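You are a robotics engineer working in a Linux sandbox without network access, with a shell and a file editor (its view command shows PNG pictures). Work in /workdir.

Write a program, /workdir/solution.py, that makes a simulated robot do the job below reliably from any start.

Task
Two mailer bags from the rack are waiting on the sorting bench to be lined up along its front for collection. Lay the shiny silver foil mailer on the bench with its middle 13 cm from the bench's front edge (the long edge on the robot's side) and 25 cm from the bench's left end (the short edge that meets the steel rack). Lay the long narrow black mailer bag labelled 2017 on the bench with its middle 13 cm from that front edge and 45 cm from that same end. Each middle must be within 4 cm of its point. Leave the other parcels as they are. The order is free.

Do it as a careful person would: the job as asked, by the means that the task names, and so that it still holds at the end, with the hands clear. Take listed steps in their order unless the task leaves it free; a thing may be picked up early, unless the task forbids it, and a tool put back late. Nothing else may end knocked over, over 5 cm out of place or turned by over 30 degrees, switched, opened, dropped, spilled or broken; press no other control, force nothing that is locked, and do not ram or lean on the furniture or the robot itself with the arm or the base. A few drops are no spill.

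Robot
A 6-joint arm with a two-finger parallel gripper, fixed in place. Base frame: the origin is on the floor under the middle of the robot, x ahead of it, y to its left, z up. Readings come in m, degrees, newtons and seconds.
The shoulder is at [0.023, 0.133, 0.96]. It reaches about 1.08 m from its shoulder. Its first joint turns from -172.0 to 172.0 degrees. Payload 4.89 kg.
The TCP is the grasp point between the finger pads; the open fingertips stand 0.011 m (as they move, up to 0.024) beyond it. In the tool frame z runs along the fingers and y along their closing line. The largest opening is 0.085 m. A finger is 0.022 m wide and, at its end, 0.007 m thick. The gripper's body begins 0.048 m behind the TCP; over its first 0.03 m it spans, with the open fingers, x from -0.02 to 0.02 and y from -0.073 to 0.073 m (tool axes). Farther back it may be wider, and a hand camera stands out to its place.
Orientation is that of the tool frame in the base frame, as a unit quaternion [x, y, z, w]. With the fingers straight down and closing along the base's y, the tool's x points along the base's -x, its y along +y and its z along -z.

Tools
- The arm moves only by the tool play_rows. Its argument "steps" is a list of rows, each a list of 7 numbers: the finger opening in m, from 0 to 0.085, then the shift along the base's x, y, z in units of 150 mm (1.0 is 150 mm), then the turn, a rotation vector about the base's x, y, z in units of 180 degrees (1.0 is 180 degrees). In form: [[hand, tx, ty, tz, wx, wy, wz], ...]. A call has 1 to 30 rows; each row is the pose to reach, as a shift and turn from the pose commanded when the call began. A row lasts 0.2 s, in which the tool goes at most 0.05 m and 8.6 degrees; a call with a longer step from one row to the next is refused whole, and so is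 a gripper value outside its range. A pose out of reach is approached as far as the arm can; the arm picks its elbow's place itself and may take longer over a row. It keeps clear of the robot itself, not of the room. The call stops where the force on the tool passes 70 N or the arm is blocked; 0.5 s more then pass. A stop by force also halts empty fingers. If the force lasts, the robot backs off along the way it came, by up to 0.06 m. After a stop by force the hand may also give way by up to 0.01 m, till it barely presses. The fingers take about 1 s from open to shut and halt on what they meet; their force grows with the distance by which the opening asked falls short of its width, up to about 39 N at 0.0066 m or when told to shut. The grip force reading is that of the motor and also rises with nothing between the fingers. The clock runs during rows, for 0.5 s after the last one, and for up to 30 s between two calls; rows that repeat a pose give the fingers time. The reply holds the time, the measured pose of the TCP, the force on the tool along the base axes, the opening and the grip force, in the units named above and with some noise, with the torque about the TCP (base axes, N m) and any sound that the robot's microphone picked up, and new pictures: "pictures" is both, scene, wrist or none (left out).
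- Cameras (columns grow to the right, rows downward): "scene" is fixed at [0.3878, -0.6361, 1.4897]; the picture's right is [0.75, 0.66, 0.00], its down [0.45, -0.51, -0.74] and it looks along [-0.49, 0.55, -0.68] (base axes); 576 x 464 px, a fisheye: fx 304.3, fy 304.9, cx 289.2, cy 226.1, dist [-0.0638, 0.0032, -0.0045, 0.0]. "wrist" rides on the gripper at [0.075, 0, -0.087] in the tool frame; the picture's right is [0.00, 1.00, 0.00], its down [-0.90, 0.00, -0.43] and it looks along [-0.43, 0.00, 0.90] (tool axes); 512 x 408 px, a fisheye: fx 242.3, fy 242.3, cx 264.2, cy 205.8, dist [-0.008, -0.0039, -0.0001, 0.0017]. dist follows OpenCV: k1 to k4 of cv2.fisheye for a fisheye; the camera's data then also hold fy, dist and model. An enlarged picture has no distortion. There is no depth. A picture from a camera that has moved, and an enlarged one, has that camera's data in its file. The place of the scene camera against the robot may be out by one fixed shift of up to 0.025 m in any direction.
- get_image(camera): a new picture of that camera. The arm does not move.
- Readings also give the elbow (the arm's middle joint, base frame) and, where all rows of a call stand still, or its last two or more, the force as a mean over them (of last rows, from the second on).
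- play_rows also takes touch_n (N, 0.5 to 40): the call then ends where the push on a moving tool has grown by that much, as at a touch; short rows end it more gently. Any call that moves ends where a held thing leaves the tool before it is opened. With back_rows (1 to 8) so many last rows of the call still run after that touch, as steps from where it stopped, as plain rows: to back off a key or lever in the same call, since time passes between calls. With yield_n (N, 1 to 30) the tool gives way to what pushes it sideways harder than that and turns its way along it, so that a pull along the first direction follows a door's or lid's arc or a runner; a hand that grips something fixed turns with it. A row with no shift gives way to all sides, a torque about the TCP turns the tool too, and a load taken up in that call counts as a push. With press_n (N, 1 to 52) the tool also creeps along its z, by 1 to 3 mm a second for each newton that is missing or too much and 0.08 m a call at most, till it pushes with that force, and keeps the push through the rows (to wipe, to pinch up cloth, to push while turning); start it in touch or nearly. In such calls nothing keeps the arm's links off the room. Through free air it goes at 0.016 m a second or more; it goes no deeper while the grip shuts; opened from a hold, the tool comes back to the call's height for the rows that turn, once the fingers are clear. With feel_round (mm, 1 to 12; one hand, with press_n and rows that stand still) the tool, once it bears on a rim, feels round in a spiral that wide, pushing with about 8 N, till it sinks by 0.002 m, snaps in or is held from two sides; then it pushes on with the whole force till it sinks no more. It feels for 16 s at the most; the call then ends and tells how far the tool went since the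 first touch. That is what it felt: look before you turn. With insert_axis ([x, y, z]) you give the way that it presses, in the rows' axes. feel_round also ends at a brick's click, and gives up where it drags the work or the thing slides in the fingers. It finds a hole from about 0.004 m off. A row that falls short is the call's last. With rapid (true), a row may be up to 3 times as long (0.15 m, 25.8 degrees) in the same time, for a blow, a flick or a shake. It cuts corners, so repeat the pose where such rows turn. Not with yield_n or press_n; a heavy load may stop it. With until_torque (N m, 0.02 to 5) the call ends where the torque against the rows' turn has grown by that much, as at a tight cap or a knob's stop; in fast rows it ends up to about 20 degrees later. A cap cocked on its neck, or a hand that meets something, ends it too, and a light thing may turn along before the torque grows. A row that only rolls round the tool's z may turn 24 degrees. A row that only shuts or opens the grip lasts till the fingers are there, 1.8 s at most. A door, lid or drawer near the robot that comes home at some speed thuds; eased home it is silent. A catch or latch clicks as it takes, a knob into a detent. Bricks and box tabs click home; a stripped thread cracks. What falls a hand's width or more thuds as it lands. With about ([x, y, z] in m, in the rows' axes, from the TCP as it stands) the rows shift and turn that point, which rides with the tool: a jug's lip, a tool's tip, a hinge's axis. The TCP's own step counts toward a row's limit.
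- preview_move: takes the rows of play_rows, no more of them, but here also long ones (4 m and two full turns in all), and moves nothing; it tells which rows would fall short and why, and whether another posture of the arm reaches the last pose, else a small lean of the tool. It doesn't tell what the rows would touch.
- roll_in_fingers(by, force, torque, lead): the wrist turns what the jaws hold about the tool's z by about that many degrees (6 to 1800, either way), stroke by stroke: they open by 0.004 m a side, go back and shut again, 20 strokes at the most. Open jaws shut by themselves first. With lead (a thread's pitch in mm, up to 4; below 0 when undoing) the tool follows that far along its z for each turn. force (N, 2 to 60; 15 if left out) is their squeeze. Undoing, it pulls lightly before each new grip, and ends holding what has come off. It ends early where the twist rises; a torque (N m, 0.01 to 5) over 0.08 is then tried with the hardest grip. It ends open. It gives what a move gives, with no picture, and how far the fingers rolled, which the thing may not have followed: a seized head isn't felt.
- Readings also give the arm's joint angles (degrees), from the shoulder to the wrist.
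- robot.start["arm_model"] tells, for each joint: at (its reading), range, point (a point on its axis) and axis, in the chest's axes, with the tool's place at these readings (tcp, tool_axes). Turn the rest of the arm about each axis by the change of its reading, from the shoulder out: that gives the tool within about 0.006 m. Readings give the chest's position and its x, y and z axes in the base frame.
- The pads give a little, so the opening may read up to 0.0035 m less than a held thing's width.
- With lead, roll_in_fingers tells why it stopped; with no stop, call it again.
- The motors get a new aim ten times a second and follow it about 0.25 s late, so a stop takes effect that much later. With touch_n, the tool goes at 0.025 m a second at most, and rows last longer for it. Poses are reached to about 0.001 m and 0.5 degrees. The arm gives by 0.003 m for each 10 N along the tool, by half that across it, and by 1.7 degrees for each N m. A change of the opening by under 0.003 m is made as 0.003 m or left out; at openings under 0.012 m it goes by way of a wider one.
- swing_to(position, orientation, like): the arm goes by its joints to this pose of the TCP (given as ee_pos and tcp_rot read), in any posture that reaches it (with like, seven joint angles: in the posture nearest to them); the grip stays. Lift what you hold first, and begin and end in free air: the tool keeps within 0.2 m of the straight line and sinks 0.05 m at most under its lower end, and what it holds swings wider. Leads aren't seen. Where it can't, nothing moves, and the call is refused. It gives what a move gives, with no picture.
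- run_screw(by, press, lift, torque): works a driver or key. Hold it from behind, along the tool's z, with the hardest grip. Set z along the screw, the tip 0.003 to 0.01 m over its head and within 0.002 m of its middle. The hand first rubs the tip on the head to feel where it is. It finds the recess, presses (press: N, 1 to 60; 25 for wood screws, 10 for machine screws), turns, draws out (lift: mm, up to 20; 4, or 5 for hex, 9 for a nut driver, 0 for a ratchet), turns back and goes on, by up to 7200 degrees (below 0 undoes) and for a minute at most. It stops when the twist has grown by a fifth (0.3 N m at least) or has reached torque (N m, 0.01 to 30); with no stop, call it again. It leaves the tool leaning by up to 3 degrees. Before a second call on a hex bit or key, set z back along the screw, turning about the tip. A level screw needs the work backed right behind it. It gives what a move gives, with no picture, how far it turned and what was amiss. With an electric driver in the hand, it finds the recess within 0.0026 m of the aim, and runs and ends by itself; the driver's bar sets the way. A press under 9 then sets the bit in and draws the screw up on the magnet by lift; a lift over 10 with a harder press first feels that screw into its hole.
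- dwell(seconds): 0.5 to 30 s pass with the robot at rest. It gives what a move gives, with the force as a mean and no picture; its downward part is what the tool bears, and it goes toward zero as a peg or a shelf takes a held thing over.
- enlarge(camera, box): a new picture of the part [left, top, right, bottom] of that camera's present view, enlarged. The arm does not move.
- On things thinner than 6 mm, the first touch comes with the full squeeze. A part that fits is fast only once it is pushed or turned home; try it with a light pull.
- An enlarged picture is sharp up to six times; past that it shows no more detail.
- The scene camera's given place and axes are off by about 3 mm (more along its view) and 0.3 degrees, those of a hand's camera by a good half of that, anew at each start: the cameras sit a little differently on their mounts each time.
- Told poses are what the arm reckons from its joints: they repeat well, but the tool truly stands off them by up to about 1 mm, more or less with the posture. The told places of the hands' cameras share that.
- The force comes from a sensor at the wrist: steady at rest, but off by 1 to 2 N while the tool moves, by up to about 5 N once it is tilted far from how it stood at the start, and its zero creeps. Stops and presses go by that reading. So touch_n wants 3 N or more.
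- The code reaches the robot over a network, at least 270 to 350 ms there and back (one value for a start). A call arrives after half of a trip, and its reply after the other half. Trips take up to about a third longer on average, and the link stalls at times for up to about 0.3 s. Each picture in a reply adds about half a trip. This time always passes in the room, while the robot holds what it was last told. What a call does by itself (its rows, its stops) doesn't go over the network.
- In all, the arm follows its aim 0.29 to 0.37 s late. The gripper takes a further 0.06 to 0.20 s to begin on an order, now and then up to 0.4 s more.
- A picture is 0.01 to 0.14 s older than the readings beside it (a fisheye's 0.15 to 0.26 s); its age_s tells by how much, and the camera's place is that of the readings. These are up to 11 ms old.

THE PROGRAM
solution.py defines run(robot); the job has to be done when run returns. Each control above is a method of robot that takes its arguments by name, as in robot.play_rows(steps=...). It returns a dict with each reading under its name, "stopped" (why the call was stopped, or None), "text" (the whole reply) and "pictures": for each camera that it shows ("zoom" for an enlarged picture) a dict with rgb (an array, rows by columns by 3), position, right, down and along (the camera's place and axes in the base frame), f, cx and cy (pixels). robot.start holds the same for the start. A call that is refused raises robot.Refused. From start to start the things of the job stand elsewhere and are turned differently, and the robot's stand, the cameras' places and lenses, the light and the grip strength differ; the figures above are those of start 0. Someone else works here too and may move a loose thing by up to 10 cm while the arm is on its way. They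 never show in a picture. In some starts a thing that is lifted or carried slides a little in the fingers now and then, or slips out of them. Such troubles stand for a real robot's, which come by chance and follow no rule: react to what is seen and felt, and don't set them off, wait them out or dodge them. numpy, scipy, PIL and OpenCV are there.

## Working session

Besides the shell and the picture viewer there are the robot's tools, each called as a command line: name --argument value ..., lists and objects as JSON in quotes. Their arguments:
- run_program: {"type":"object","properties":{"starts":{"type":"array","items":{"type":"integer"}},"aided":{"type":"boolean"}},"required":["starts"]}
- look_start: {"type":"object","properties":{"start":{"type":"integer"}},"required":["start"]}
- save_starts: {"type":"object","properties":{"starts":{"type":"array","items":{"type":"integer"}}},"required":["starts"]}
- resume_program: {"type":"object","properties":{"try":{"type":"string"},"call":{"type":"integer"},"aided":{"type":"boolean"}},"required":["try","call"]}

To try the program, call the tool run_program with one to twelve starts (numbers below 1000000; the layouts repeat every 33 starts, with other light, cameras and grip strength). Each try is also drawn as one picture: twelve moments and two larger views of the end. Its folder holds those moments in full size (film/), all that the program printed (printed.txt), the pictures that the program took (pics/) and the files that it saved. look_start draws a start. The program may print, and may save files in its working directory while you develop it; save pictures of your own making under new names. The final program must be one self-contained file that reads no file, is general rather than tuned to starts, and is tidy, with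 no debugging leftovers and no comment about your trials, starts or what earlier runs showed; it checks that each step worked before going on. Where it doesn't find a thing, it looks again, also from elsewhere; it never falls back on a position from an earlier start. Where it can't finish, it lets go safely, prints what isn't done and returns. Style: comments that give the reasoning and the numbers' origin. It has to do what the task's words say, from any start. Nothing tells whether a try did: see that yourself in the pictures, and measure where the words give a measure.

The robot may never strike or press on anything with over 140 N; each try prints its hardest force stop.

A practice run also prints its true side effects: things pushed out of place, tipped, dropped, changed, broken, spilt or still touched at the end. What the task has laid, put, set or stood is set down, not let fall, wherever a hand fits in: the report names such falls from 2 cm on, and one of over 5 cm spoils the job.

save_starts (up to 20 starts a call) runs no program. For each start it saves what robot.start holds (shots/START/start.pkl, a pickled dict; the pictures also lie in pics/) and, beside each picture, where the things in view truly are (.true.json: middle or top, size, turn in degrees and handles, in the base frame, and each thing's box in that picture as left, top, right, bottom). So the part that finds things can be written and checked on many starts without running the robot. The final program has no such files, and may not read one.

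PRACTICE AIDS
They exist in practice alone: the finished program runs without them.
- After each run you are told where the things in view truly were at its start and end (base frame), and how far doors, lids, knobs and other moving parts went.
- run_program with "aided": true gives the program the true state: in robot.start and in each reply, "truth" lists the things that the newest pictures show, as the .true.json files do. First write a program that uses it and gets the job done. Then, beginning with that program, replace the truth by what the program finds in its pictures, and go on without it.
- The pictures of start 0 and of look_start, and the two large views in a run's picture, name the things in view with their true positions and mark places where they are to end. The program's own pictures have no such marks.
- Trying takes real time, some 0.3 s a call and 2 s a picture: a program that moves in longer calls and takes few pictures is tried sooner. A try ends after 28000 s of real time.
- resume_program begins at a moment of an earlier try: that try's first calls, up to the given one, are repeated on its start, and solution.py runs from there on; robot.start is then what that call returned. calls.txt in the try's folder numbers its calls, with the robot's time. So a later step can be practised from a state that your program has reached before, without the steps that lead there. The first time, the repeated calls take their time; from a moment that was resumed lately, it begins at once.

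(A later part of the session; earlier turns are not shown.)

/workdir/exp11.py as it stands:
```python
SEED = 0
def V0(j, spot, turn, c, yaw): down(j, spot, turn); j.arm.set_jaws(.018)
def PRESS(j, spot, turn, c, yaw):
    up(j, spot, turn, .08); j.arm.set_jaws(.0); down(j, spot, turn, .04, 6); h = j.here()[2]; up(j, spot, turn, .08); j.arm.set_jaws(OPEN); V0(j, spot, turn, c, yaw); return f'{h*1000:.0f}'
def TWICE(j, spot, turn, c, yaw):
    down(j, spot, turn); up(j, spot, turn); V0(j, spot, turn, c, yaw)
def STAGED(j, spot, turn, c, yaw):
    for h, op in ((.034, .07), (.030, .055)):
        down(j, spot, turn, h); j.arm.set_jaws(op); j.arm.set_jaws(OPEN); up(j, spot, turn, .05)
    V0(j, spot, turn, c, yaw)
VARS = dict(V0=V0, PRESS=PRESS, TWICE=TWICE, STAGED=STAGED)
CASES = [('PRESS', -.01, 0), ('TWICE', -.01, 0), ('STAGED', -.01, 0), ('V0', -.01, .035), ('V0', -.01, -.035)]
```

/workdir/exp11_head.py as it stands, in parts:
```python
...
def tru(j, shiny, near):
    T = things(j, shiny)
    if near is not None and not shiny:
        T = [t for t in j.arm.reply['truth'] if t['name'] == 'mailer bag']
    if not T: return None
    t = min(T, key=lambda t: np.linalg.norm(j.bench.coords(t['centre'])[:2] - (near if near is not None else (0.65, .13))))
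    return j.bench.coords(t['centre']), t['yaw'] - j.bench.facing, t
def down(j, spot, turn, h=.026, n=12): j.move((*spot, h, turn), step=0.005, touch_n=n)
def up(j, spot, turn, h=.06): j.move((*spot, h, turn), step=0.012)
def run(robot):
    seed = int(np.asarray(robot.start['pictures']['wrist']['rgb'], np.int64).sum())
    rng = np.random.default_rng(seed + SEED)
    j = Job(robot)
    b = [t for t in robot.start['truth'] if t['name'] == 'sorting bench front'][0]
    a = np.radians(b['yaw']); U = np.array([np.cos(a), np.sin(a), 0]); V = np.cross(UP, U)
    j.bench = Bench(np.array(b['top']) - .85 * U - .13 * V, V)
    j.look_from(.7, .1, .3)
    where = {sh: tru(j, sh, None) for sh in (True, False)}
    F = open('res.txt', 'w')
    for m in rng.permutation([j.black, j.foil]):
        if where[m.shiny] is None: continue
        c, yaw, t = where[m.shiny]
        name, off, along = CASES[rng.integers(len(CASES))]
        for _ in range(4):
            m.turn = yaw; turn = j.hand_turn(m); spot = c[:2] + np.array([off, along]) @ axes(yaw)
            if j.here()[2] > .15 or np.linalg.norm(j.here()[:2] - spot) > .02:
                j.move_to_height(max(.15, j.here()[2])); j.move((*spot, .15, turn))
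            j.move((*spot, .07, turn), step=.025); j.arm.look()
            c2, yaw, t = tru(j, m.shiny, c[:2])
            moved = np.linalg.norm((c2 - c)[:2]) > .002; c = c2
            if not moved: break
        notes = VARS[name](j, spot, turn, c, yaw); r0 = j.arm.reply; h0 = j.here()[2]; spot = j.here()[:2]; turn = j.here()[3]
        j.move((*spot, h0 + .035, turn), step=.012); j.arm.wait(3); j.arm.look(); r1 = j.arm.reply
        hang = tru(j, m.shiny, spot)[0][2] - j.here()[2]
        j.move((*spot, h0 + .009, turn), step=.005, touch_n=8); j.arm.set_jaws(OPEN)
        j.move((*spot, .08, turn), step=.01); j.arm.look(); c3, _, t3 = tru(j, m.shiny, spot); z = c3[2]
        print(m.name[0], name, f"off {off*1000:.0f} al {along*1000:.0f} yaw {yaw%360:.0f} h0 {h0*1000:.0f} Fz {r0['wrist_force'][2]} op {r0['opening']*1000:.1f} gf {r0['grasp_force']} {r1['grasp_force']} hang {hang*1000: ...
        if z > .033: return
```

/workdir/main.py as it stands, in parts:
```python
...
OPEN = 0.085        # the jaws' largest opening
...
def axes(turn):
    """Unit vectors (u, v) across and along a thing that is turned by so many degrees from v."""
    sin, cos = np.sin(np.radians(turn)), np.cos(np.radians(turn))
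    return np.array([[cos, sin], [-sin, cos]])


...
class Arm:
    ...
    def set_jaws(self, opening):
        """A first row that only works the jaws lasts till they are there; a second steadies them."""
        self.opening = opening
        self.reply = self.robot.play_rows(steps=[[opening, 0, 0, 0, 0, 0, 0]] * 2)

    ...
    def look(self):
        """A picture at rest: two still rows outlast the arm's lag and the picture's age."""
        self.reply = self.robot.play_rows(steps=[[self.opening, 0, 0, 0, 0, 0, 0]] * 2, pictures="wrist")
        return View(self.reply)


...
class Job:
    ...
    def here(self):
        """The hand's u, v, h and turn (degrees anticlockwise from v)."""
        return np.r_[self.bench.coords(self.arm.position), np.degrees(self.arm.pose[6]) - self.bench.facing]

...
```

run_program --starts '[0,1,2,3,4,5,6,7,8,9,10,11]' --aided true

```text
start 0: the program crashed; ended at 45 s after 19 calls; force stops 0; side effects: mailer is still touched; picture: runs/032_start0/film.png
truly, at the start (base frame, m): foil mailer middle [0.915, 0.354, 0.799], turned 133.0 degrees; sorting bench front top [0.894, 0.329, 0.78], turned -45.0 degrees; mailer bag middle [0.756, 0.469, 0.805], turned 45.0 degrees
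truly, at the end (base frame, m): foil mailer middle [0.899, 0.358, 0.818]; sorting bench front top [0.894, 0.329, 0.78], turned -45.0 degrees; mailer bag middle [0.756, 0.469, 0.805], turned 45.0 degrees; parcel box middle [1.078, 0.477, 0.815], turned -39.0 degrees; parcel box middle [1.184, 0.385, 0.81], turned -49.0 degrees; mailer bag middle [0.863, 0.737, 0.807], turned -45.0 degrees; flat kitchen scale tare button middle [1.279, 0.523, 0.799], slid to -0.0 (shut 0.0, open 0.002)
truly, parts that move: flat kitchen scale tare button slides from 0 (shut) to 2 (open) mm: -0 at the start, -0 to -0 on the way, -0 at the end
Traceback (most recent call last):
  File "solution.py", line 820, in run
    hang = tru(j, m.shiny, spot)[0][2] - j.here()[2]
           ~~~^^^^^^^^^^^^^^^^^^
  File "solution.py", line 793, in tru
    return j.bench.coords(t['centre']), t['yaw'] - j.bench.facing, t
                                        ~^^^^^^^
KeyError: 'yaw'

start 1: the program crashed; ended at 30 s after 15 calls; force stops 0; side effects: mailer is still touched; picture: runs/032_start1/film.png
truly, at the start (base frame, m): foil mailer middle [0.908, 0.358, 0.799], turned 147.0 degrees; sorting bench front top [0.894, 0.329, 0.78], turned -45.0 degrees; mailer bag middle [0.756, 0.469, 0.805], turned 45.0 degrees
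truly, at the end (base frame, m): foil mailer middle [0.908, 0.358, 0.799], turned 147.0 degrees; sorting bench front top [0.894, 0.329, 0.78], turned -45.0 degrees; mailer bag middle [0.726, 0.53, 0.815]; mailer bag middle [0.863, 0.737, 0.807], turned -45.0 degrees; mailer bag middle [0.704, 0.868, 0.809], turned -45.0 degrees; parcel box middle [1.078, 0.477, 0.815], turned -39.0 degrees
Traceback (most recent call last):
  File "solution.py", line 820, in run
    hang = tru(j, m.shiny, spot)[0][2] - j.here()[2]
           ~~~^^^^^^^^^^^^^^^^^^
  File "solution.py", line 788, in tru
    T = things(j, shiny)
  File "solution.py", line 785, in things
    T = [t for t in j.arm.reply['truth'] if 'centre' in t and (t['name'] == 'foil mailer' if shiny else t['name'] == 'mailer bag' and max(t['size'][:2]) > .2 and min(t['size'][:2]) < .135)]
                                                                                                                                          ~^^^^^^^^
KeyError: 'size'

start 2: the program crashed; ended at 31 s after 15 calls; force stops 0; side effects: mailer is still touched; picture: runs/032_start2/film.png
truly, at the start (base frame, m): foil mailer middle [0.76, 0.307, 0.799], turned 28.0 degrees; sorting bench front top [0.788, 0.293, 0.78], turned -45.0 degrees; mailer bag middle [0.65, 0.433, 0.805], turned 45.0 degrees
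truly, at the end (base frame, m): foil mailer middle [0.76, 0.307, 0.799], turned 28.0 degrees; sorting bench front top [0.788, 0.293, 0.78], turned -45.0 degrees; mailer bag middle [0.698, 0.46, 0.812]; mailer bag middle [0.757, 0.702, 0.807], turned -45.0 degrees; parcel box middle [0.972, 0.442, 0.815], turned -39.0 degrees; mailer bag middle [0.598, 0.833, 0.809], turned -45.0 degrees; parcel box middle [1.078, 0.35, 0.81], turned -49.0 degrees
Traceback (most recent call last):
  File "solution.py", line 820, in run
    hang = tru(j, m.shiny, spot)[0][2] - j.here()[2]
           ~~~^^^^^^^^^^^^^^^^^^
  File "solution.py", line 788, in tru
    T = things(j, shiny)
  File "solution.py", line 785, in things
    T = [t for t in j.arm.reply['truth'] if 'centre' in t and (t['name'] == 'foil mailer' if shiny else t['name'] == 'mailer bag' and max(t['size'][:2]) > .2 and min(t['size'][:2]) < .135)]
                                                                                                                                          ~^^^^^^^^
KeyError: 'size'

start 3: the program crashed; ended at 40 s after 19 calls; force stops 0; side effects: mailer is still touched; picture: runs/032_start3/film.png
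truly, at the start (base frame, m): foil mailer middle [0.914, 0.326, 0.799], turned 180.0 degrees; sorting bench front top [0.894, 0.329, 0.78], turned -45.0 degrees; mailer bag middle [0.756, 0.469, 0.805], turned 45.0 degrees
truly, at the end (base frame, m): foil mailer middle [0.911, 0.317, 0.819]; mailer bag middle [0.756, 0.469, 0.805], turned 45.0 degrees; parcel box middle [1.078, 0.477, 0.815], turned -39.0 degrees; parcel box middle [1.184, 0.385, 0.81], turned -49.0 degrees; mailer bag middle [0.863, 0.737, 0.807], turned -45.0 degrees
Traceback (most recent call last):
  File "solution.py", line 820, in run
    hang = tru(j, m.shiny, spot)[0][2] - j.here()[2]
           ~~~^^^^^^^^^^^^^^^^^^
  File "solution.py", line 793, in tru
    return j.bench.coords(t['centre']), t['yaw'] - j.bench.facing, t
                                        ~^^^^^^^
KeyError: 'yaw'

start 4: the program crashed; ended at 30 s after 11 calls; force stops 0; side effects: mailer is still touched; picture: runs/032_start4/film.png
truly, at the start (base frame, m): foil mailer middle [0.934, 0.378, 0.799], turned 143.0 degrees; sorting bench front top [0.894, 0.329, 0.78], turned -45.0 degrees; mailer bag middle [0.756, 0.469, 0.805], turned 45.0 degrees
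truly, at the end (base frame, m): foil mailer middle [0.923, 0.37, 0.814]; sorting bench front top [0.894, 0.329, 0.78], turned -45.0 degrees; mailer bag middle [0.756, 0.469, 0.805], turned 45.0 degrees; parcel box middle [1.078, 0.477, 0.815], turned -39.0 degrees; parcel box middle [1.184, 0.385, 0.81], turned -49.0 degrees
Traceback (most recent call last):
  File "solution.py", line 820, in run
    hang = tru(j, m.shiny, spot)[0][2] - j.here()[2]
           ~~~^^^^^^^^^^^^^^^^^^
  File "solution.py", line 793, in tru
    return j.bench.coords(t['centre']), t['yaw'] - j.bench.facing, t
                                        ~^^^^^^^
KeyError: 'yaw'

start 5: the program crashed; ended at 49 s after 23 calls; force stops 0; side effects: mailer is still touched; picture: runs/032_start5/film.png
truly, at the start (base frame, m): foil mailer middle [0.877, 0.297, 0.799], turned -35.0 degrees; sorting bench front top [0.859, 0.293, 0.78], turned -45.0 degrees; mailer bag middle [0.721, 0.433, 0.805], turned 45.0 degrees
truly, at the end (base frame, m): foil mailer middle [0.88, 0.296, 0.799], turned -33.0 degrees; sorting bench front top [0.859, 0.293, 0.78], turned -45.0 degrees; mailer bag middle [0.764, 0.438, 0.817]; mailer bag middle [0.828, 0.702, 0.807], turned -45.0 degrees; parcel box middle [1.043, 0.442, 0.815], turned -39.0 degrees; mailer bag middle [0.668, 0.833, 0.809], turned -45.0 degrees; parcel box middle [1.149, 0.35, 0.81], turned -49.0 degrees
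Traceback (most recent call last):
  File "solution.py", line 820, in run
    hang = tru(j, m.shiny, spot)[0][2] - j.here()[2]
           ~~~^^^^^^^^^^^^^^^^^^
  File "solution.py", line 788, in tru
    T = things(j, shiny)
  File "solution.py", line 785, in things
    T = [t for t in j.arm.reply['truth'] if 'centre' in t and (t['name'] == 'foil mailer' if shiny else t['name'] == 'mailer bag' and max(t['size'][:2]) > .2 and min(t['size'][:2]) < .135)]
                                                                                                                                          ~^^^^^^^^
KeyError: 'size'

start 6: the program crashed; ended at 41 s after 19 calls; force stops 0; side effects: mailer is still touched; picture: runs/032_start6/film.png
truly, at the start (base frame, m): foil mailer middle [0.844, 0.286, 0.799], turned 142.0 degrees; sorting bench front top [0.859, 0.294, 0.78], turned -45.0 degrees; mailer bag middle [0.721, 0.434, 0.805], turned 45.0 degrees
truly, at the end (base frame, m): foil mailer middle [0.834, 0.288, 0.818]; sorting bench front top [0.859, 0.294, 0.78], turned -45.0 degrees; mailer bag middle [0.721, 0.434, 0.805], turned 45.0 degrees; parcel box middle [1.043, 0.442, 0.815], turned -39.0 degrees; parcel box middle [1.149, 0.35, 0.81], turned -49.0 degrees; mailer bag middle [0.828, 0.702, 0.807], turned -45.0 degrees
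Traceback (most recent call last):
  File "solution.py", line 820, in run
    hang = tru(j, m.shiny, spot)[0][2] - j.here()[2]
           ~~~^^^^^^^^^^^^^^^^^^
  File "solution.py", line 793, in tru
    return j.bench.coords(t['centre']), t['yaw'] - j.bench.facing, t
                                        ~^^^^^^^
KeyError: 'yaw'

start 7: the program crashed; ended at 36 s after 17 calls; force stops 0; side effects: mailer is still touched; picture: runs/032_start7/film.png
truly, at the start (base frame, m): foil mailer middle [0.899, 0.333, 0.799], turned 45.0 degrees; sorting bench front top [0.894, 0.329, 0.78], turned -45.0 degrees; mailer bag middle [0.751, 0.499, 0.805], turned 140.0 degrees
truly, at the end (base frame, m): foil mailer middle [0.899, 0.333, 0.799], turned 45.0 degrees; sorting bench front top [0.894, 0.329, 0.78], turned -45.0 degrees; mailer bag middle [0.822, 0.502, 0.815]; mailer bag middle [0.863, 0.737, 0.807], turned -45.0 degrees; parcel box middle [1.078, 0.477, 0.815], turned -39.0 degrees; parcel box middle [1.184, 0.385, 0.81], turned -49.0 degrees; mailer bag middle [1.166, 0.777, 0.801], turned -45.0 degrees
Traceback (most recent call last):
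  File "solution.py", line 820, in run
    hang = tru(j, m.shiny, spot)[0][2] - j.here()[2]
           ~~~^^^^^^^^^^^^^^^^^^
  File "solution.py", line 788, in tru
    T = things(j, shiny)
  File "solution.py", line 785, in things
    T = [t for t in j.arm.reply['truth'] if 'centre' in t and (t['name'] == 'foil mailer' if shiny else t['name'] == 'mailer bag' and max(t['size'][:2]) > .2 and min(t['size'][:2]) < .135)]
                                                                                                                                          ~^^^^^^^^
KeyError: 'size'

start 8: the program crashed; ended at 41 s after 19 calls; force stops 0; side effects: mailer is still touched; picture: runs/032_start8/film.png
truly, at the start (base frame, m): foil mailer middle [0.793, 0.298, 0.799], turned 45.0 degrees; sorting bench front top [0.788, 0.293, 0.78], turned -45.0 degrees; mailer bag middle [0.652, 0.457, 0.805], turned 44.0 degrees
truly, at the end (base frame, m): foil mailer middle [0.793, 0.298, 0.799], turned 45.0 degrees; sorting bench front top [0.788, 0.293, 0.78], turned -45.0 degrees; mailer bag middle [0.644, 0.457, 0.817]; mailer bag middle [0.757, 0.702, 0.807], turned -45.0 degrees; parcel box middle [0.972, 0.442, 0.815], turned -39.0 degrees; mailer bag middle [0.598, 0.833, 0.809], turned -45.0 degrees; parcel box middle [1.078, 0.35, 0.81], turned -49.0 degrees
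Traceback (most recent call last):
  File "solution.py", line 820, in run
    hang = tru(j, m.shiny, spot)[0][2] - j.here()[2]
           ~~~^^^^^^^^^^^^^^^^^^
  File "solution.py", line 788, in tru
    T = things(j, shiny)
  File "solution.py", line 785, in things
    T = [t for t in j.arm.reply['truth'] if 'centre' in t and (t['name'] == 'foil mailer' if shiny else t['name'] == 'mailer bag' and max(t['size'][:2]) > .2 and min(t['size'][:2]) < .135)]
                                                                                                                                          ~^^^^^^^^
KeyError: 'size'

start 9: the program crashed; ended at 34 s after 17 calls; force stops 0; side effects: mailer is still touched; picture: runs/032_start9/film.png
truly, at the start (base frame, m): foil mailer middle [0.828, 0.263, 0.799], turned 45.0 degrees; sorting bench front top [0.824, 0.258, 0.78], turned -45.0 degrees; mailer bag middle [0.673, 0.412, 0.805], turned 143.0 degrees
truly, at the end (base frame, m): foil mailer middle [0.859, 0.184, 0.823]; sorting bench front top [0.824, 0.258, 0.78], turned -45.0 degrees; mailer bag middle [0.673, 0.412, 0.805], turned 143.0 degrees; parcel box middle [1.008, 0.407, 0.815], turned -39.0 degrees; parcel box middle [1.114, 0.315, 0.81], turned -49.0 degrees
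Traceback (most recent call last):
  File "solution.py", line 820, in run
    hang = tru(j, m.shiny, spot)[0][2] - j.here()[2]
           ~~~^^^^^^^^^^^^^^^^^^
  File "solution.py", line 793, in tru
    return j.bench.coords(t['centre']), t['yaw'] - j.bench.facing, t
                                        ~^^^^^^^
KeyError: 'yaw'

start 10: the program crashed; ended at 25 s after 11 calls; force stops 0; side effects: mailer is still touched; picture: runs/032_start10/film.png
truly, at the start (base frame, m): foil mailer middle [0.76, 0.304, 0.799], turned -141.0 degrees; sorting bench front top [0.788, 0.294, 0.78], turned -45.0 degrees; mailer bag middle [0.643, 0.45, 0.805], turned 50.0 degrees
truly, at the end (base frame, m): foil mailer middle [0.768, 0.298, 0.819]; mailer bag middle [0.643, 0.45, 0.805], turned 50.0 degrees; parcel box middle [0.972, 0.442, 0.815], turned -39.0 degrees; parcel box middle [1.078, 0.35, 0.81], turned -49.0 degrees; mailer bag middle [0.757, 0.702, 0.807], turned -45.0 degrees
Traceback (most recent call last):
  File "solution.py", line 820, in run
    hang = tru(j, m.shiny, spot)[0][2] - j.here()[2]
           ~~~^^^^^^^^^^^^^^^^^^
  File "solution.py", line 793, in tru
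    return j.bench.coords(t['centre']), t['yaw'] - j.bench.facing, t
                                        ~^^^^^^^
KeyError: 'yaw'

start 11: the program crashed; ended at 32 s after 13 calls; force stops 0; side effects: mailer is still touched; picture: runs/032_start11/film.png
truly, at the start (base frame, m): foil mailer middle [0.864, 0.298, 0.799], turned 45.0 degrees; sorting bench front top [0.859, 0.293, 0.78], turned -45.0 degrees; mailer bag middle [0.684, 0.437, 0.805], turned 138.0 degrees
truly, at the end (base frame, m): foil mailer middle [0.864, 0.298, 0.799], turned 45.0 degrees; sorting bench front top [0.859, 0.293, 0.78], turned -45.0 degrees; mailer bag middle [0.683, 0.435, 0.814]; mailer bag middle [0.828, 0.702, 0.807], turned -45.0 degrees; parcel box middle [1.043, 0.442, 0.815], turned -39.0 degrees; mailer bag middle [0.668, 0.833, 0.809], turned -45.0 degrees
Traceback (most recent call last):
  File "solution.py", line 820, in run
    hang = tru(j, m.shiny, spot)[0][2] - j.here()[2]
           ~~~^^^^^^^^^^^^^^^^^^
  File "solution.py", line 788, in tru
    T = things(j, shiny)
  File "solution.py", line 785, in things
    T = [t for t in j.arm.reply['truth'] if 'centre' in t and (t['name'] == 'foil mailer' if shiny else t['name'] == 'mailer bag' and max(t['size'][:2]) > .2 and min(t['size'][:2]) < .135)]
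                                                                                                                                          ~^^^^^^^^
KeyError: 'size'
```

```bash
cd /workdir && python - <<'E'
s=open('exp11_head.py').read()
s=s.replace("t['name'] == 'mailer bag' and max(t['size'][:2]) > .2 and min(t['size'][:2]) < .135)","t['name'] == 'mailer bag' and 'size' in t and max(t['size'][:2]) > .2 and min(t['size'][:2]) < .135)")
s=s.replace("t['yaw'] - j.bench.facing, t","t.get('yaw', 0) - j.bench.facing, t")
open('exp11_head.py','w').write(s)
E
cat main.py exp11.py exp11_head.py > solution.py; python -c "import solution"
```

```text
(no output)
```

run_program --starts '[0,1,2,3,4,5,6,7,8,9,10,11]' --aided true

```text
start 0: the program ran to its end; ended at 76 s after 36 calls; force stops 0; side effects: mailer is still touched; picture: runs/033_start0/film.png
truly, at the start (base frame, m): foil mailer middle [0.915, 0.354, 0.799], turned 133.0 degrees; sorting bench front top [0.894, 0.329, 0.78], turned -45.0 degrees; mailer bag middle [0.756, 0.469, 0.805], turned 45.0 degrees
truly, at the end (base frame, m): foil mailer middle [0.941, 0.357, 0.797]; sorting bench front top [0.894, 0.329, 0.78], turned -45.0 degrees; mailer bag middle [0.778, 0.439, 0.843]; mailer bag middle [0.863, 0.737, 0.807], turned -45.0 degrees; parcel box middle [1.078, 0.477, 0.815], turned -39.0 degrees; mailer bag middle [0.704, 0.868, 0.809], turned -45.0 degrees
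truly, parts that move: flat kitchen scale tare button slides from 0 (shut) to 2 (open) mm: -0 at the start, -0 to -0 on the way, -0 at the end

start 1: the program ran to its end; ended at 32 s after 15 calls; force stops 0; side effects: mailer is still touched; picture: runs/033_start1/film.png
truly, at the start (base frame, m): foil mailer middle [0.908, 0.358, 0.799], turned 147.0 degrees; sorting bench front top [0.894, 0.329, 0.78], turned -45.0 degrees; mailer bag middle [0.756, 0.469, 0.805], turned 45.0 degrees
truly, at the end (base frame, m): foil mailer middle [0.908, 0.358, 0.799], turned 147.0 degrees; sorting bench front top [0.894, 0.329, 0.78], turned -45.0 degrees; mailer bag middle [0.776, 0.466, 0.835]; mailer bag middle [0.863, 0.737, 0.807], turned -45.0 degrees; parcel box middle [1.078, 0.477, 0.815], turned -39.0 degrees; mailer bag middle [0.704, 0.868, 0.809], turned -45.0 degrees; parcel box middle [1.184, 0.385, 0.81], turned -49.0 degrees

start 2: the program ran to its end; ended at 32 s after 15 calls; force stops 0; side effects: mailer is still touched; picture: runs/033_start2/film.png
truly, at the start (base frame, m): foil mailer middle [0.76, 0.307, 0.799], turned 28.0 degrees; sorting bench front top [0.788, 0.293, 0.78], turned -45.0 degrees; mailer bag middle [0.65, 0.433, 0.805], turned 45.0 degrees
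truly, at the end (base frame, m): foil mailer middle [0.76, 0.307, 0.799], turned 28.0 degrees; sorting bench front top [0.788, 0.293, 0.78], turned -45.0 degrees; mailer bag middle [0.661, 0.417, 0.831]; mailer bag middle [0.757, 0.702, 0.807], turned -45.0 degrees; parcel box middle [0.972, 0.442, 0.815], turned -39.0 degrees; mailer bag middle [0.598, 0.833, 0.809], turned -45.0 degrees

start 3: the program ran to its end; ended at 79 s after 40 calls; force stops 0; side effects: mailer is still touched; picture: runs/033_start3/film.png
truly, at the start (base frame, m): foil mailer middle [0.914, 0.326, 0.799], turned 180.0 degrees; sorting bench front top [0.894, 0.329, 0.78], turned -45.0 degrees; mailer bag middle [0.756, 0.469, 0.805], turned 45.0 degrees
truly, at the end (base frame, m): foil mailer middle [0.959, 0.259, 0.795]; sorting bench front top [0.894, 0.329, 0.78], turned -45.0 degrees; mailer bag middle [0.784, 0.442, 0.84]; mailer bag middle [0.863, 0.737, 0.807], turned -45.0 degrees; parcel box middle [1.078, 0.477, 0.815], turned -39.0 degrees; mailer bag middle [0.704, 0.868, 0.809], turned -45.0 degrees
truly, parts that move: flat kitchen scale tare button slides from 0 (shut) to 2 (open) mm: -0 at the start, -0 to -0 on the way, -0 at the end

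start 4: the program ran to its end; ended at 41 s after 15 calls; force stops 0; side effects: mailer is still touched; picture: runs/033_start4/film.png
truly, at the start (base frame, m): foil mailer middle [0.934, 0.378, 0.799], turned 143.0 degrees; sorting bench front top [0.894, 0.329, 0.78], turned -45.0 degrees; mailer bag middle [0.756, 0.469, 0.805], turned 45.0 degrees
truly, at the end (base frame, m): foil mailer middle [0.947, 0.401, 0.841]; sorting bench front top [0.894, 0.329, 0.78], turned -45.0 degrees; mailer bag middle [0.756, 0.469, 0.805], turned 45.0 degrees; parcel box middle [1.078, 0.477, 0.815], turned -39.0 degrees; parcel box middle [1.184, 0.385, 0.81], turned -49.0 degrees; mailer bag middle [0.863, 0.737, 0.807], turned -45.0 degrees

start 5: the program ran to its end; ended at 78 s after 36 calls; force stops 0; side effects: none; picture: runs/033_start5/film.png
truly, at the start (base frame, m): foil mailer middle [0.877, 0.297, 0.799], turned -35.0 degrees; sorting bench front top [0.859, 0.293, 0.78], turned -45.0 degrees; mailer bag middle [0.721, 0.433, 0.805], turned 45.0 degrees
truly, at the end (base frame, m): foil mailer middle [0.879, 0.305, 0.795]; sorting bench front top [0.859, 0.293, 0.78], turned -45.0 degrees; mailer bag middle [0.724, 0.44, 0.796]; parcel box middle [1.043, 0.442, 0.815], turned -39.0 degrees; parcel box middle [1.149, 0.35, 0.81], turned -49.0 degrees; mailer bag middle [0.828, 0.702, 0.807], turned -45.0 degrees

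start 6: the program ran to its end; ended at 94 s after 44 calls; force stops 0; side effects: none; picture: runs/033_start6/film.png
truly, at the start (base frame, m): foil mailer middle [0.844, 0.286, 0.799], turned 142.0 degrees; sorting bench front top [0.859, 0.294, 0.78], turned -45.0 degrees; mailer bag middle [0.721, 0.434, 0.805], turned 45.0 degrees
truly, at the end (base frame, m): foil mailer middle [0.846, 0.286, 0.797]; sorting bench front top [0.859, 0.294, 0.78], turned -45.0 degrees; mailer bag middle [0.732, 0.425, 0.796]; mailer bag middle [0.828, 0.702, 0.807], turned -45.0 degrees; parcel box middle [1.043, 0.442, 0.815], turned -39.0 degrees; mailer bag middle [0.668, 0.833, 0.809], turned -45.0 degrees; parcel box middle [1.149, 0.35, 0.81], turned -49.0 degrees

start 7: the program ran to its end; ended at 37 s after 17 calls; force stops 0; side effects: mailer is still touched; picture: runs/033_start7/film.png
truly, at the start (base frame, m): foil mailer middle [0.899, 0.333, 0.799], turned 45.0 degrees; sorting bench front top [0.894, 0.329, 0.78], turned -45.0 degrees; mailer bag middle [0.751, 0.499, 0.805], turned 140.0 degrees
truly, at the end (base frame, m): foil mailer middle [0.899, 0.333, 0.799], turned 45.0 degrees; sorting bench front top [0.894, 0.329, 0.78], turned -45.0 degrees; mailer bag middle [0.774, 0.513, 0.849]; mailer bag middle [0.863, 0.737, 0.807], turned -45.0 degrees; parcel box middle [1.078, 0.477, 0.815], turned -39.0 degrees; mailer bag middle [0.704, 0.868, 0.809], turned -45.0 degrees

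start 8: the program ran to its end; ended at 48 s after 23 calls; force stops 0; side effects: mailer is still touched; picture: runs/033_start8/film.png
truly, at the start (base frame, m): foil mailer middle [0.793, 0.298, 0.799], turned 45.0 degrees; sorting bench front top [0.788, 0.293, 0.78], turned -45.0 degrees; mailer bag middle [0.652, 0.457, 0.805], turned 44.0 degrees
truly, at the end (base frame, m): foil mailer middle [0.793, 0.298, 0.799], turned 45.0 degrees; sorting bench front top [0.788, 0.293, 0.78], turned -45.0 degrees; mailer bag middle [0.666, 0.43, 0.844]; mailer bag middle [0.757, 0.702, 0.807], turned -45.0 degrees; parcel box middle [0.972, 0.442, 0.815], turned -39.0 degrees; mailer bag middle [0.598, 0.833, 0.809], turned -45.0 degrees; parcel box middle [1.078, 0.35, 0.81], turned -49.0 degrees

start 9: the program ran to its end; ended at 75 s after 35 calls; force stops 0; side effects: none; picture: runs/033_start9/film.png
truly, at the start (base frame, m): foil mailer middle [0.828, 0.263, 0.799], turned 45.0 degrees; sorting bench front top [0.824, 0.258, 0.78], turned -45.0 degrees; mailer bag middle [0.673, 0.412, 0.805], turned 143.0 degrees
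truly, at the end (base frame, m): foil mailer middle [0.863, 0.253, 0.797]; sorting bench front top [0.824, 0.258, 0.78], turned -45.0 degrees; mailer bag middle [0.673, 0.408, 0.796]; mailer bag middle [0.793, 0.667, 0.807], turned -45.0 degrees; parcel box middle [1.008, 0.407, 0.815], turned -39.0 degrees; mailer bag middle [0.633, 0.797, 0.809], turned -45.0 degrees

start 10: the program ran to its end; ended at 62 s after 28 calls; force stops 0; side effects: mailer is still touched; picture: runs/033_start10/film.png
truly, at the start (base frame, m): foil mailer middle [0.76, 0.304, 0.799], turned -141.0 degrees; sorting bench front top [0.788, 0.294, 0.78], turned -45.0 degrees; mailer bag middle [0.643, 0.45, 0.805], turned 50.0 degrees
truly, at the end (base frame, m): foil mailer middle [0.769, 0.296, 0.795]; sorting bench front top [0.788, 0.294, 0.78], turned -45.0 degrees; mailer bag middle [0.672, 0.442, 0.84]; mailer bag middle [0.757, 0.702, 0.807], turned -45.0 degrees; parcel box middle [0.972, 0.442, 0.815], turned -39.0 degrees; mailer bag middle [0.597, 0.833, 0.809], turned -45.0 degrees; parcel box middle [1.078, 0.35, 0.81], turned -49.0 degrees

start 11: the program ran to its end; ended at 83 s after 38 calls; force stops 0; side effects: mailer bag was let fall 4 cm into its place; picture: runs/033_start11/film.png
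truly, at the start (base frame, m): foil mailer middle [0.864, 0.298, 0.799], turned 45.0 degrees; sorting bench front top [0.859, 0.293, 0.78], turned -45.0 degrees; mailer bag middle [0.684, 0.437, 0.805], turned 138.0 degrees
truly, at the end (base frame, m): foil mailer middle [0.87, 0.303, 0.795]; sorting bench front top [0.859, 0.293, 0.78], turned -45.0 degrees; mailer bag middle [0.742, 0.475, 0.797]; parcel box middle [1.043, 0.442, 0.815], turned -39.0 degrees; parcel box middle [1.149, 0.35, 0.81], turned -49.0 degrees; mailer bag middle [0.828, 0.702, 0.807], turned -45.0 degrees
```

```bash
cd /workdir; cat runs/033_*/res.txt | sort -k2,2 -k6,6n
```

```text
b PRESS off -10 al 0 yaw 98 h0 29 Fz 7.5 op 19.1 gf 8.1 4.8 hang -23 z 16 ok 46
b STAGED off -10 al 0 yaw 359 h0 32 Fz 13.3 op 20.4 gf 12.4 9.8 hang -26 z 64 SNAG 
b STAGED off -10 al 0 yaw 360 h0 31 Fz 11.1 op 19.1 gf 8.0 3.9 hang -27 z 16 ok 
b STAGED off -10 al 0 yaw 360 h0 33 Fz 11.2 op 19.2 gf 7.1 4.1 hang -30 z 16 ok 
s STAGED off -10 al 0 yaw 136 h0 30 Fz 7.6 op 20.0 gf 6.8 4.0 hang -20 z 15 ok 
s STAGED off -10 al 0 yaw 360 h0 32 Fz 9.7 op 21.6 gf 11.9 2.7 hang -23 z 15 ok 
s STAGED off -10 al 0 yaw 88 h0 33 Fz 9.1 op 20.0 gf 10.5 7.6 hang -19 z 17 ok 
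s STAGED off -10 al 0 yaw 97 h0 33 Fz 12.1 op 20.4 gf 10.2 2.6 hang -22 z 17 ok 
b TWICE off -10 al 0 yaw 93 h0 32 Fz 10.2 op 21.6 gf 13.3 8.3 hang -22 z 17 ok 
b TWICE off -10 al 0 yaw 95 h0 33 Fz 9.2 op 22.7 gf 12.5 9.7 hang -23 z 69 SNAG 
s TWICE off -10 al 0 yaw 360 h0 33 Fz 10.9 op 20.0 gf 9.8 6.7 hang -18 z 17 ok 
b V0 off -10 al -35 yaw 360 h0 33 Fz 12.1 op 20.4 gf 17.6 10.2 hang -30 z 63 SNAG 
b V0 off -10 al -35 yaw 360 h0 33 Fz 14.3 op 22.9 gf 17.1 7.7 hang -28 z 60 SNAG 
b V0 off -10 al -35 yaw 360 h0 33 Fz 17.0 op 28.4 gf 16.8 13.2 hang -19 z 52 SNAG 
s V0 off -10 al -35 yaw 174 h0 29 Fz 7.3 op 18.9 gf 3.0 2.8 hang -13 z 15 ok 
s V0 off -10 al -35 yaw 280 h0 29 Fz 7.3 op 16.4 gf 5.0 3.8 hang -21 z 15 ok 
b V0 off -10 al 35 yaw 360 h0 32 Fz 10.6 op 20.9 gf 11.6 4.5 hang -26 z 55 SNAG 
b V0 off -10 al 35 yaw 5 h0 32 Fz 12.0 op 19.9 gf 10.5 5.3 hang -30 z 60 SNAG 
s V0 off -10 al 35 yaw 98 h0 31 Fz 10.0 op 27.9 gf 16.8 8.7 hang -25 z 61 SNAG 
```

```bash
cd /workdir && cat > exp11.py <<'E'
SEED = 1
def V0(j, spot, turn, c, yaw): down(j, spot, turn); j.arm.set_jaws(.018)
def PRESS(j, spot, turn, c, yaw):
    up(j, spot, turn, .08); j.arm.set_jaws(.0); down(j, spot, turn, .04, 6); h = j.here()[2]; up(j, spot, turn, .08); j.arm.set_jaws(OPEN); V0(j, spot, turn, c, yaw); return f'{h*1000:.0f}'
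def staged(stages):
    def f(j, spot, turn, c, yaw):
        note = ''
        for h, op in stages:
            down(j, spot, turn, h); j.arm.set_jaws(op); note += f"{j.arm.reply['grasp_force']}/{j.arm.reply['wrist_force'][2]} "; j.arm.set_jaws(OPEN)
        j.arm.look(); note += 'moved %.0f' % (1000 * axes(yaw)[0] @ (tru(j, j.shiny, spot)[0] - c)[:2])
        V0(j, spot, turn, c, yaw); return note
    return f
VARS = dict(V0=V0, PRESS=PRESS, ST3=staged(((.042, .05), (.036, .05), (.031, .05))), ST1=staged(((.039, .035),)))
CASES = [('PRESS', -.01, 0), ('ST3', -.01, 0), ('ST1', -.01, 0), ('V0', -.005, 0)]
E
sed -i 's/        notes = VARS/        j.shiny = m.shiny\n        notes = VARS/' exp11_head.py
cat main.py exp11.py exp11_head.py > solution.py; python -c "import solution"
```

```text
(no output)
```

run_program --starts '[0,1,2,3,4,5,6,7,8,12,13,14]' --aided true

```text
start 0: the program ran to its end; ended at 58 s after 29 calls; force stops 0; side effects: mailer is still touched; picture: runs/034_start0/film.png
truly, at the start (base frame, m): foil mailer middle [0.915, 0.354, 0.799], turned 133.0 degrees; sorting bench front top [0.894, 0.329, 0.78], turned -45.0 degrees; mailer bag middle [0.756, 0.469, 0.805], turned 45.0 degrees
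truly, at the end (base frame, m): foil mailer middle [0.876, 0.288, 0.851]; sorting bench front top [0.894, 0.329, 0.78], turned -45.0 degrees; mailer bag middle [0.756, 0.469, 0.805], turned 45.0 degrees; parcel box middle [1.078, 0.477, 0.815], turned -39.0 degrees; parcel box middle [1.184, 0.385, 0.81], turned -49.0 degrees
truly, parts that move: flat kitchen scale tare button slides from 0 (shut) to 2 (open) mm: -0 at the start, -0 to -0 on the way, -0 at the end

start 1: the program ran to its end; ended at 83 s after 36 calls; force stops 0; side effects: mailer is still touched; picture: runs/034_start1/film.png
truly, at the start (base frame, m): foil mailer middle [0.908, 0.358, 0.799], turned 147.0 degrees; sorting bench front top [0.894, 0.329, 0.78], turned -45.0 degrees; mailer bag middle [0.756, 0.469, 0.805], turned 45.0 degrees
truly, at the end (base frame, m): foil mailer middle [0.917, 0.376, 0.849]; sorting bench front top [0.894, 0.329, 0.78], turned -45.0 degrees; mailer bag middle [0.748, 0.468, 0.796]; parcel box middle [1.078, 0.477, 0.815], turned -39.0 degrees; parcel box middle [1.184, 0.385, 0.81], turned -49.0 degrees; mailer bag middle [0.863, 0.737, 0.807], turned -45.0 degrees; flat kitchen scale tare button middle [1.279, 0.523, 0.799], slid to -0.0 (shut 0.0, open 0.002)
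truly, parts that move: flat kitchen scale tare button slides from 0 (shut) to 2 (open) mm: -0 at the start, -0 to -0 on the way, -0 at the end

start 2: the program ran to its end; ended at 66 s after 32 calls; force stops 0; side effects: none; picture: runs/034_start2/film.png
truly, at the start (base frame, m): foil mailer middle [0.76, 0.307, 0.799], turned 28.0 degrees; sorting bench front top [0.788, 0.293, 0.78], turned -45.0 degrees; mailer bag middle [0.65, 0.433, 0.805], turned 45.0 degrees
truly, at the end (base frame, m): foil mailer middle [0.761, 0.308, 0.796]; sorting bench front top [0.788, 0.293, 0.78], turned -45.0 degrees; mailer bag middle [0.706, 0.471, 0.796]; parcel box middle [0.972, 0.442, 0.815], turned -39.0 degrees; parcel box middle [1.078, 0.35, 0.81], turned -49.0 degrees; mailer bag middle [0.757, 0.702, 0.807], turned -45.0 degrees

start 3: the program ran to its end; ended at 40 s after 19 calls; force stops 0; side effects: mailer is still touched; picture: runs/034_start3/film.png
truly, at the start (base frame, m): foil mailer middle [0.914, 0.326, 0.799], turned 180.0 degrees; sorting bench front top [0.894, 0.329, 0.78], turned -45.0 degrees; mailer bag middle [0.756, 0.469, 0.805], turned 45.0 degrees
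truly, at the end (base frame, m): foil mailer middle [0.914, 0.326, 0.799], turned 180.0 degrees; sorting bench front top [0.894, 0.329, 0.78], turned -45.0 degrees; mailer bag middle [0.773, 0.448, 0.841]; mailer bag middle [0.863, 0.737, 0.807], turned -45.0 degrees; parcel box middle [1.078, 0.477, 0.815], turned -39.0 degrees; mailer bag middle [0.704, 0.868, 0.809], turned -45.0 degrees; parcel box middle [1.184, 0.385, 0.81], turned -49.0 degrees

start 4: the program ran to its end; ended at 104 s after 47 calls; force stops 0; side effects: mailer bag was let fall 5 cm into its place; picture: runs/034_start4/film.png
truly, at the start (base frame, m): foil mailer middle [0.934, 0.378, 0.799], turned 143.0 degrees; sorting bench front top [0.894, 0.329, 0.78], turned -45.0 degrees; mailer bag middle [0.756, 0.469, 0.805], turned 45.0 degrees
truly, at the end (base frame, m): foil mailer middle [0.885, 0.346, 0.794]; sorting bench front top [0.894, 0.329, 0.78], turned -45.0 degrees; mailer bag middle [0.765, 0.43, 0.799]; mailer bag middle [0.863, 0.737, 0.807], turned -45.0 degrees; parcel box middle [1.078, 0.477, 0.815], turned -39.0 degrees; mailer bag middle [0.704, 0.868, 0.809], turned -45.0 degrees; parcel box middle [1.184, 0.385, 0.81], turned -49.0 degrees

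start 5: the program ran to its end; ended at 83 s after 38 calls; force stops 0; side effects: none; picture: runs/034_start5/film.png
truly, at the start (base frame, m): foil mailer middle [0.877, 0.297, 0.799], turned -35.0 degrees; sorting bench front top [0.859, 0.293, 0.78], turned -45.0 degrees; mailer bag middle [0.721, 0.433, 0.805], turned 45.0 degrees
truly, at the end (base frame, m): foil mailer middle [0.878, 0.299, 0.796]; sorting bench front top [0.859, 0.293, 0.78], turned -45.0 degrees; mailer bag middle [0.714, 0.417, 0.797]; parcel box middle [1.043, 0.442, 0.815], turned -39.0 degrees; parcel box middle [1.149, 0.35, 0.81], turned -49.0 degrees; mailer bag middle [0.828, 0.702, 0.807], turned -45.0 degrees

start 6: the program ran to its end; ended at 77 s after 38 calls; force stops 0; side effects: none; picture: runs/034_start6/film.png
truly, at the start (base frame, m): foil mailer middle [0.844, 0.286, 0.799], turned 142.0 degrees; sorting bench front top [0.859, 0.294, 0.78], turned -45.0 degrees; mailer bag middle [0.721, 0.434, 0.805], turned 45.0 degrees
truly, at the end (base frame, m): foil mailer middle [0.835, 0.3, 0.795]; sorting bench front top [0.859, 0.294, 0.78], turned -45.0 degrees; mailer bag middle [0.721, 0.438, 0.796]; parcel box middle [1.043, 0.442, 0.815], turned -39.0 degrees; parcel box middle [1.149, 0.35, 0.81], turned -49.0 degrees; mailer bag middle [0.828, 0.702, 0.807], turned -45.0 degrees

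start 7: the program ran to its end; ended at 83 s after 38 calls; force stops 0; side effects: none; picture: runs/034_start7/film.png
truly, at the start (base frame, m): foil mailer middle [0.899, 0.333, 0.799], turned 45.0 degrees; sorting bench front top [0.894, 0.329, 0.78], turned -45.0 degrees; mailer bag middle [0.751, 0.499, 0.805], turned 140.0 degrees
truly, at the end (base frame, m): foil mailer middle [0.898, 0.337, 0.794]; sorting bench front top [0.894, 0.329, 0.78], turned -45.0 degrees; mailer bag middle [0.748, 0.496, 0.796]; mailer bag middle [0.863, 0.737, 0.807], turned -45.0 degrees; parcel box middle [1.078, 0.477, 0.815], turned -39.0 degrees; mailer bag middle [0.704, 0.868, 0.809], turned -45.0 degrees

start 8: the program ran to its end; ended at 73 s after 33 calls; force stops 0; side effects: mailer is still touched; picture: runs/034_start8/film.png
truly, at the start (base frame, m): foil mailer middle [0.793, 0.298, 0.799], turned 45.0 degrees; sorting bench front top [0.788, 0.293, 0.78], turned -45.0 degrees; mailer bag middle [0.652, 0.457, 0.805], turned 44.0 degrees
truly, at the end (base frame, m): foil mailer middle [0.802, 0.279, 0.85]; sorting bench front top [0.788, 0.293, 0.78], turned -45.0 degrees; mailer bag middle [0.651, 0.461, 0.796]; parcel box middle [0.972, 0.442, 0.815], turned -39.0 degrees; parcel box middle [1.078, 0.35, 0.81], turned -49.0 degrees; mailer bag middle [0.757, 0.702, 0.807], turned -45.0 degrees

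start 12: the program ran to its end; ended at 88 s after 42 calls; force stops 0; side effects: none; picture: runs/034_start12/film.png
truly, at the start (base frame, m): foil mailer middle [0.813, 0.333, 0.799], turned 33.0 degrees; sorting bench front top [0.824, 0.329, 0.78], turned -45.0 degrees; mailer bag middle [0.686, 0.469, 0.805], turned 45.0 degrees
truly, at the end (base frame, m): foil mailer middle [0.841, 0.275, 0.794]; sorting bench front top [0.824, 0.329, 0.78], turned -45.0 degrees; mailer bag middle [0.684, 0.473, 0.796]; mailer bag middle [0.793, 0.737, 0.807], turned -45.0 degrees; parcel box middle [1.008, 0.477, 0.815], turned -39.0 degrees; mailer bag middle [0.633, 0.868, 0.809], turned -45.0 degrees; parcel box middle [1.114, 0.385, 0.81], turned -49.0 degrees

start 13: the program ran to its end; ended at 85 s after 38 calls; force stops 0; side effects: none; picture: runs/034_start13/film.png
truly, at the start (base frame, m): foil mailer middle [0.94, 0.326, 0.799], turned 130.0 degrees; sorting bench front top [0.93, 0.293, 0.78], turned -45.0 degrees; mailer bag middle [0.792, 0.433, 0.805], turned 45.0 degrees
truly, at the end (base frame, m): foil mailer middle [0.936, 0.324, 0.795]; sorting bench front top [0.93, 0.293, 0.78], turned -45.0 degrees; mailer bag middle [0.788, 0.436, 0.796]; parcel box middle [1.114, 0.442, 0.815], turned -39.0 degrees; parcel box middle [1.22, 0.35, 0.81], turned -49.0 degrees; mailer bag middle [0.899, 0.702, 0.807], turned -45.0 degrees

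start 14: the program ran to its end; ended at 34 s after 15 calls; force stops 0; side effects: mailer is still touched; picture: runs/034_start14/film.png
truly, at the start (base frame, m): foil mailer middle [0.889, 0.263, 0.799], turned 121.0 degrees; sorting bench front top [0.894, 0.258, 0.78], turned -45.0 degrees; mailer bag middle [0.756, 0.398, 0.805], turned 45.0 degrees
truly, at the end (base frame, m): foil mailer middle [0.91, 0.282, 0.841]; sorting bench front top [0.894, 0.258, 0.78], turned -45.0 degrees; mailer bag middle [0.756, 0.398, 0.805], turned 45.0 degrees; parcel box middle [1.078, 0.407, 0.815], turned -39.0 degrees; parcel box middle [1.184, 0.315, 0.81], turned -49.0 degrees; mailer bag middle [0.863, 0.667, 0.807], turned -45.0 degrees; flat kitchen scale tare button middle [1.279, 0.452, 0.799], slid to -0.0 (shut 0.0, open 0.002)
truly, parts that move: flat kitchen scale tare button slides from 0 (shut) to 2 (open) mm: -0 at the start, -0 to -0 on the way, -0 at the end
```

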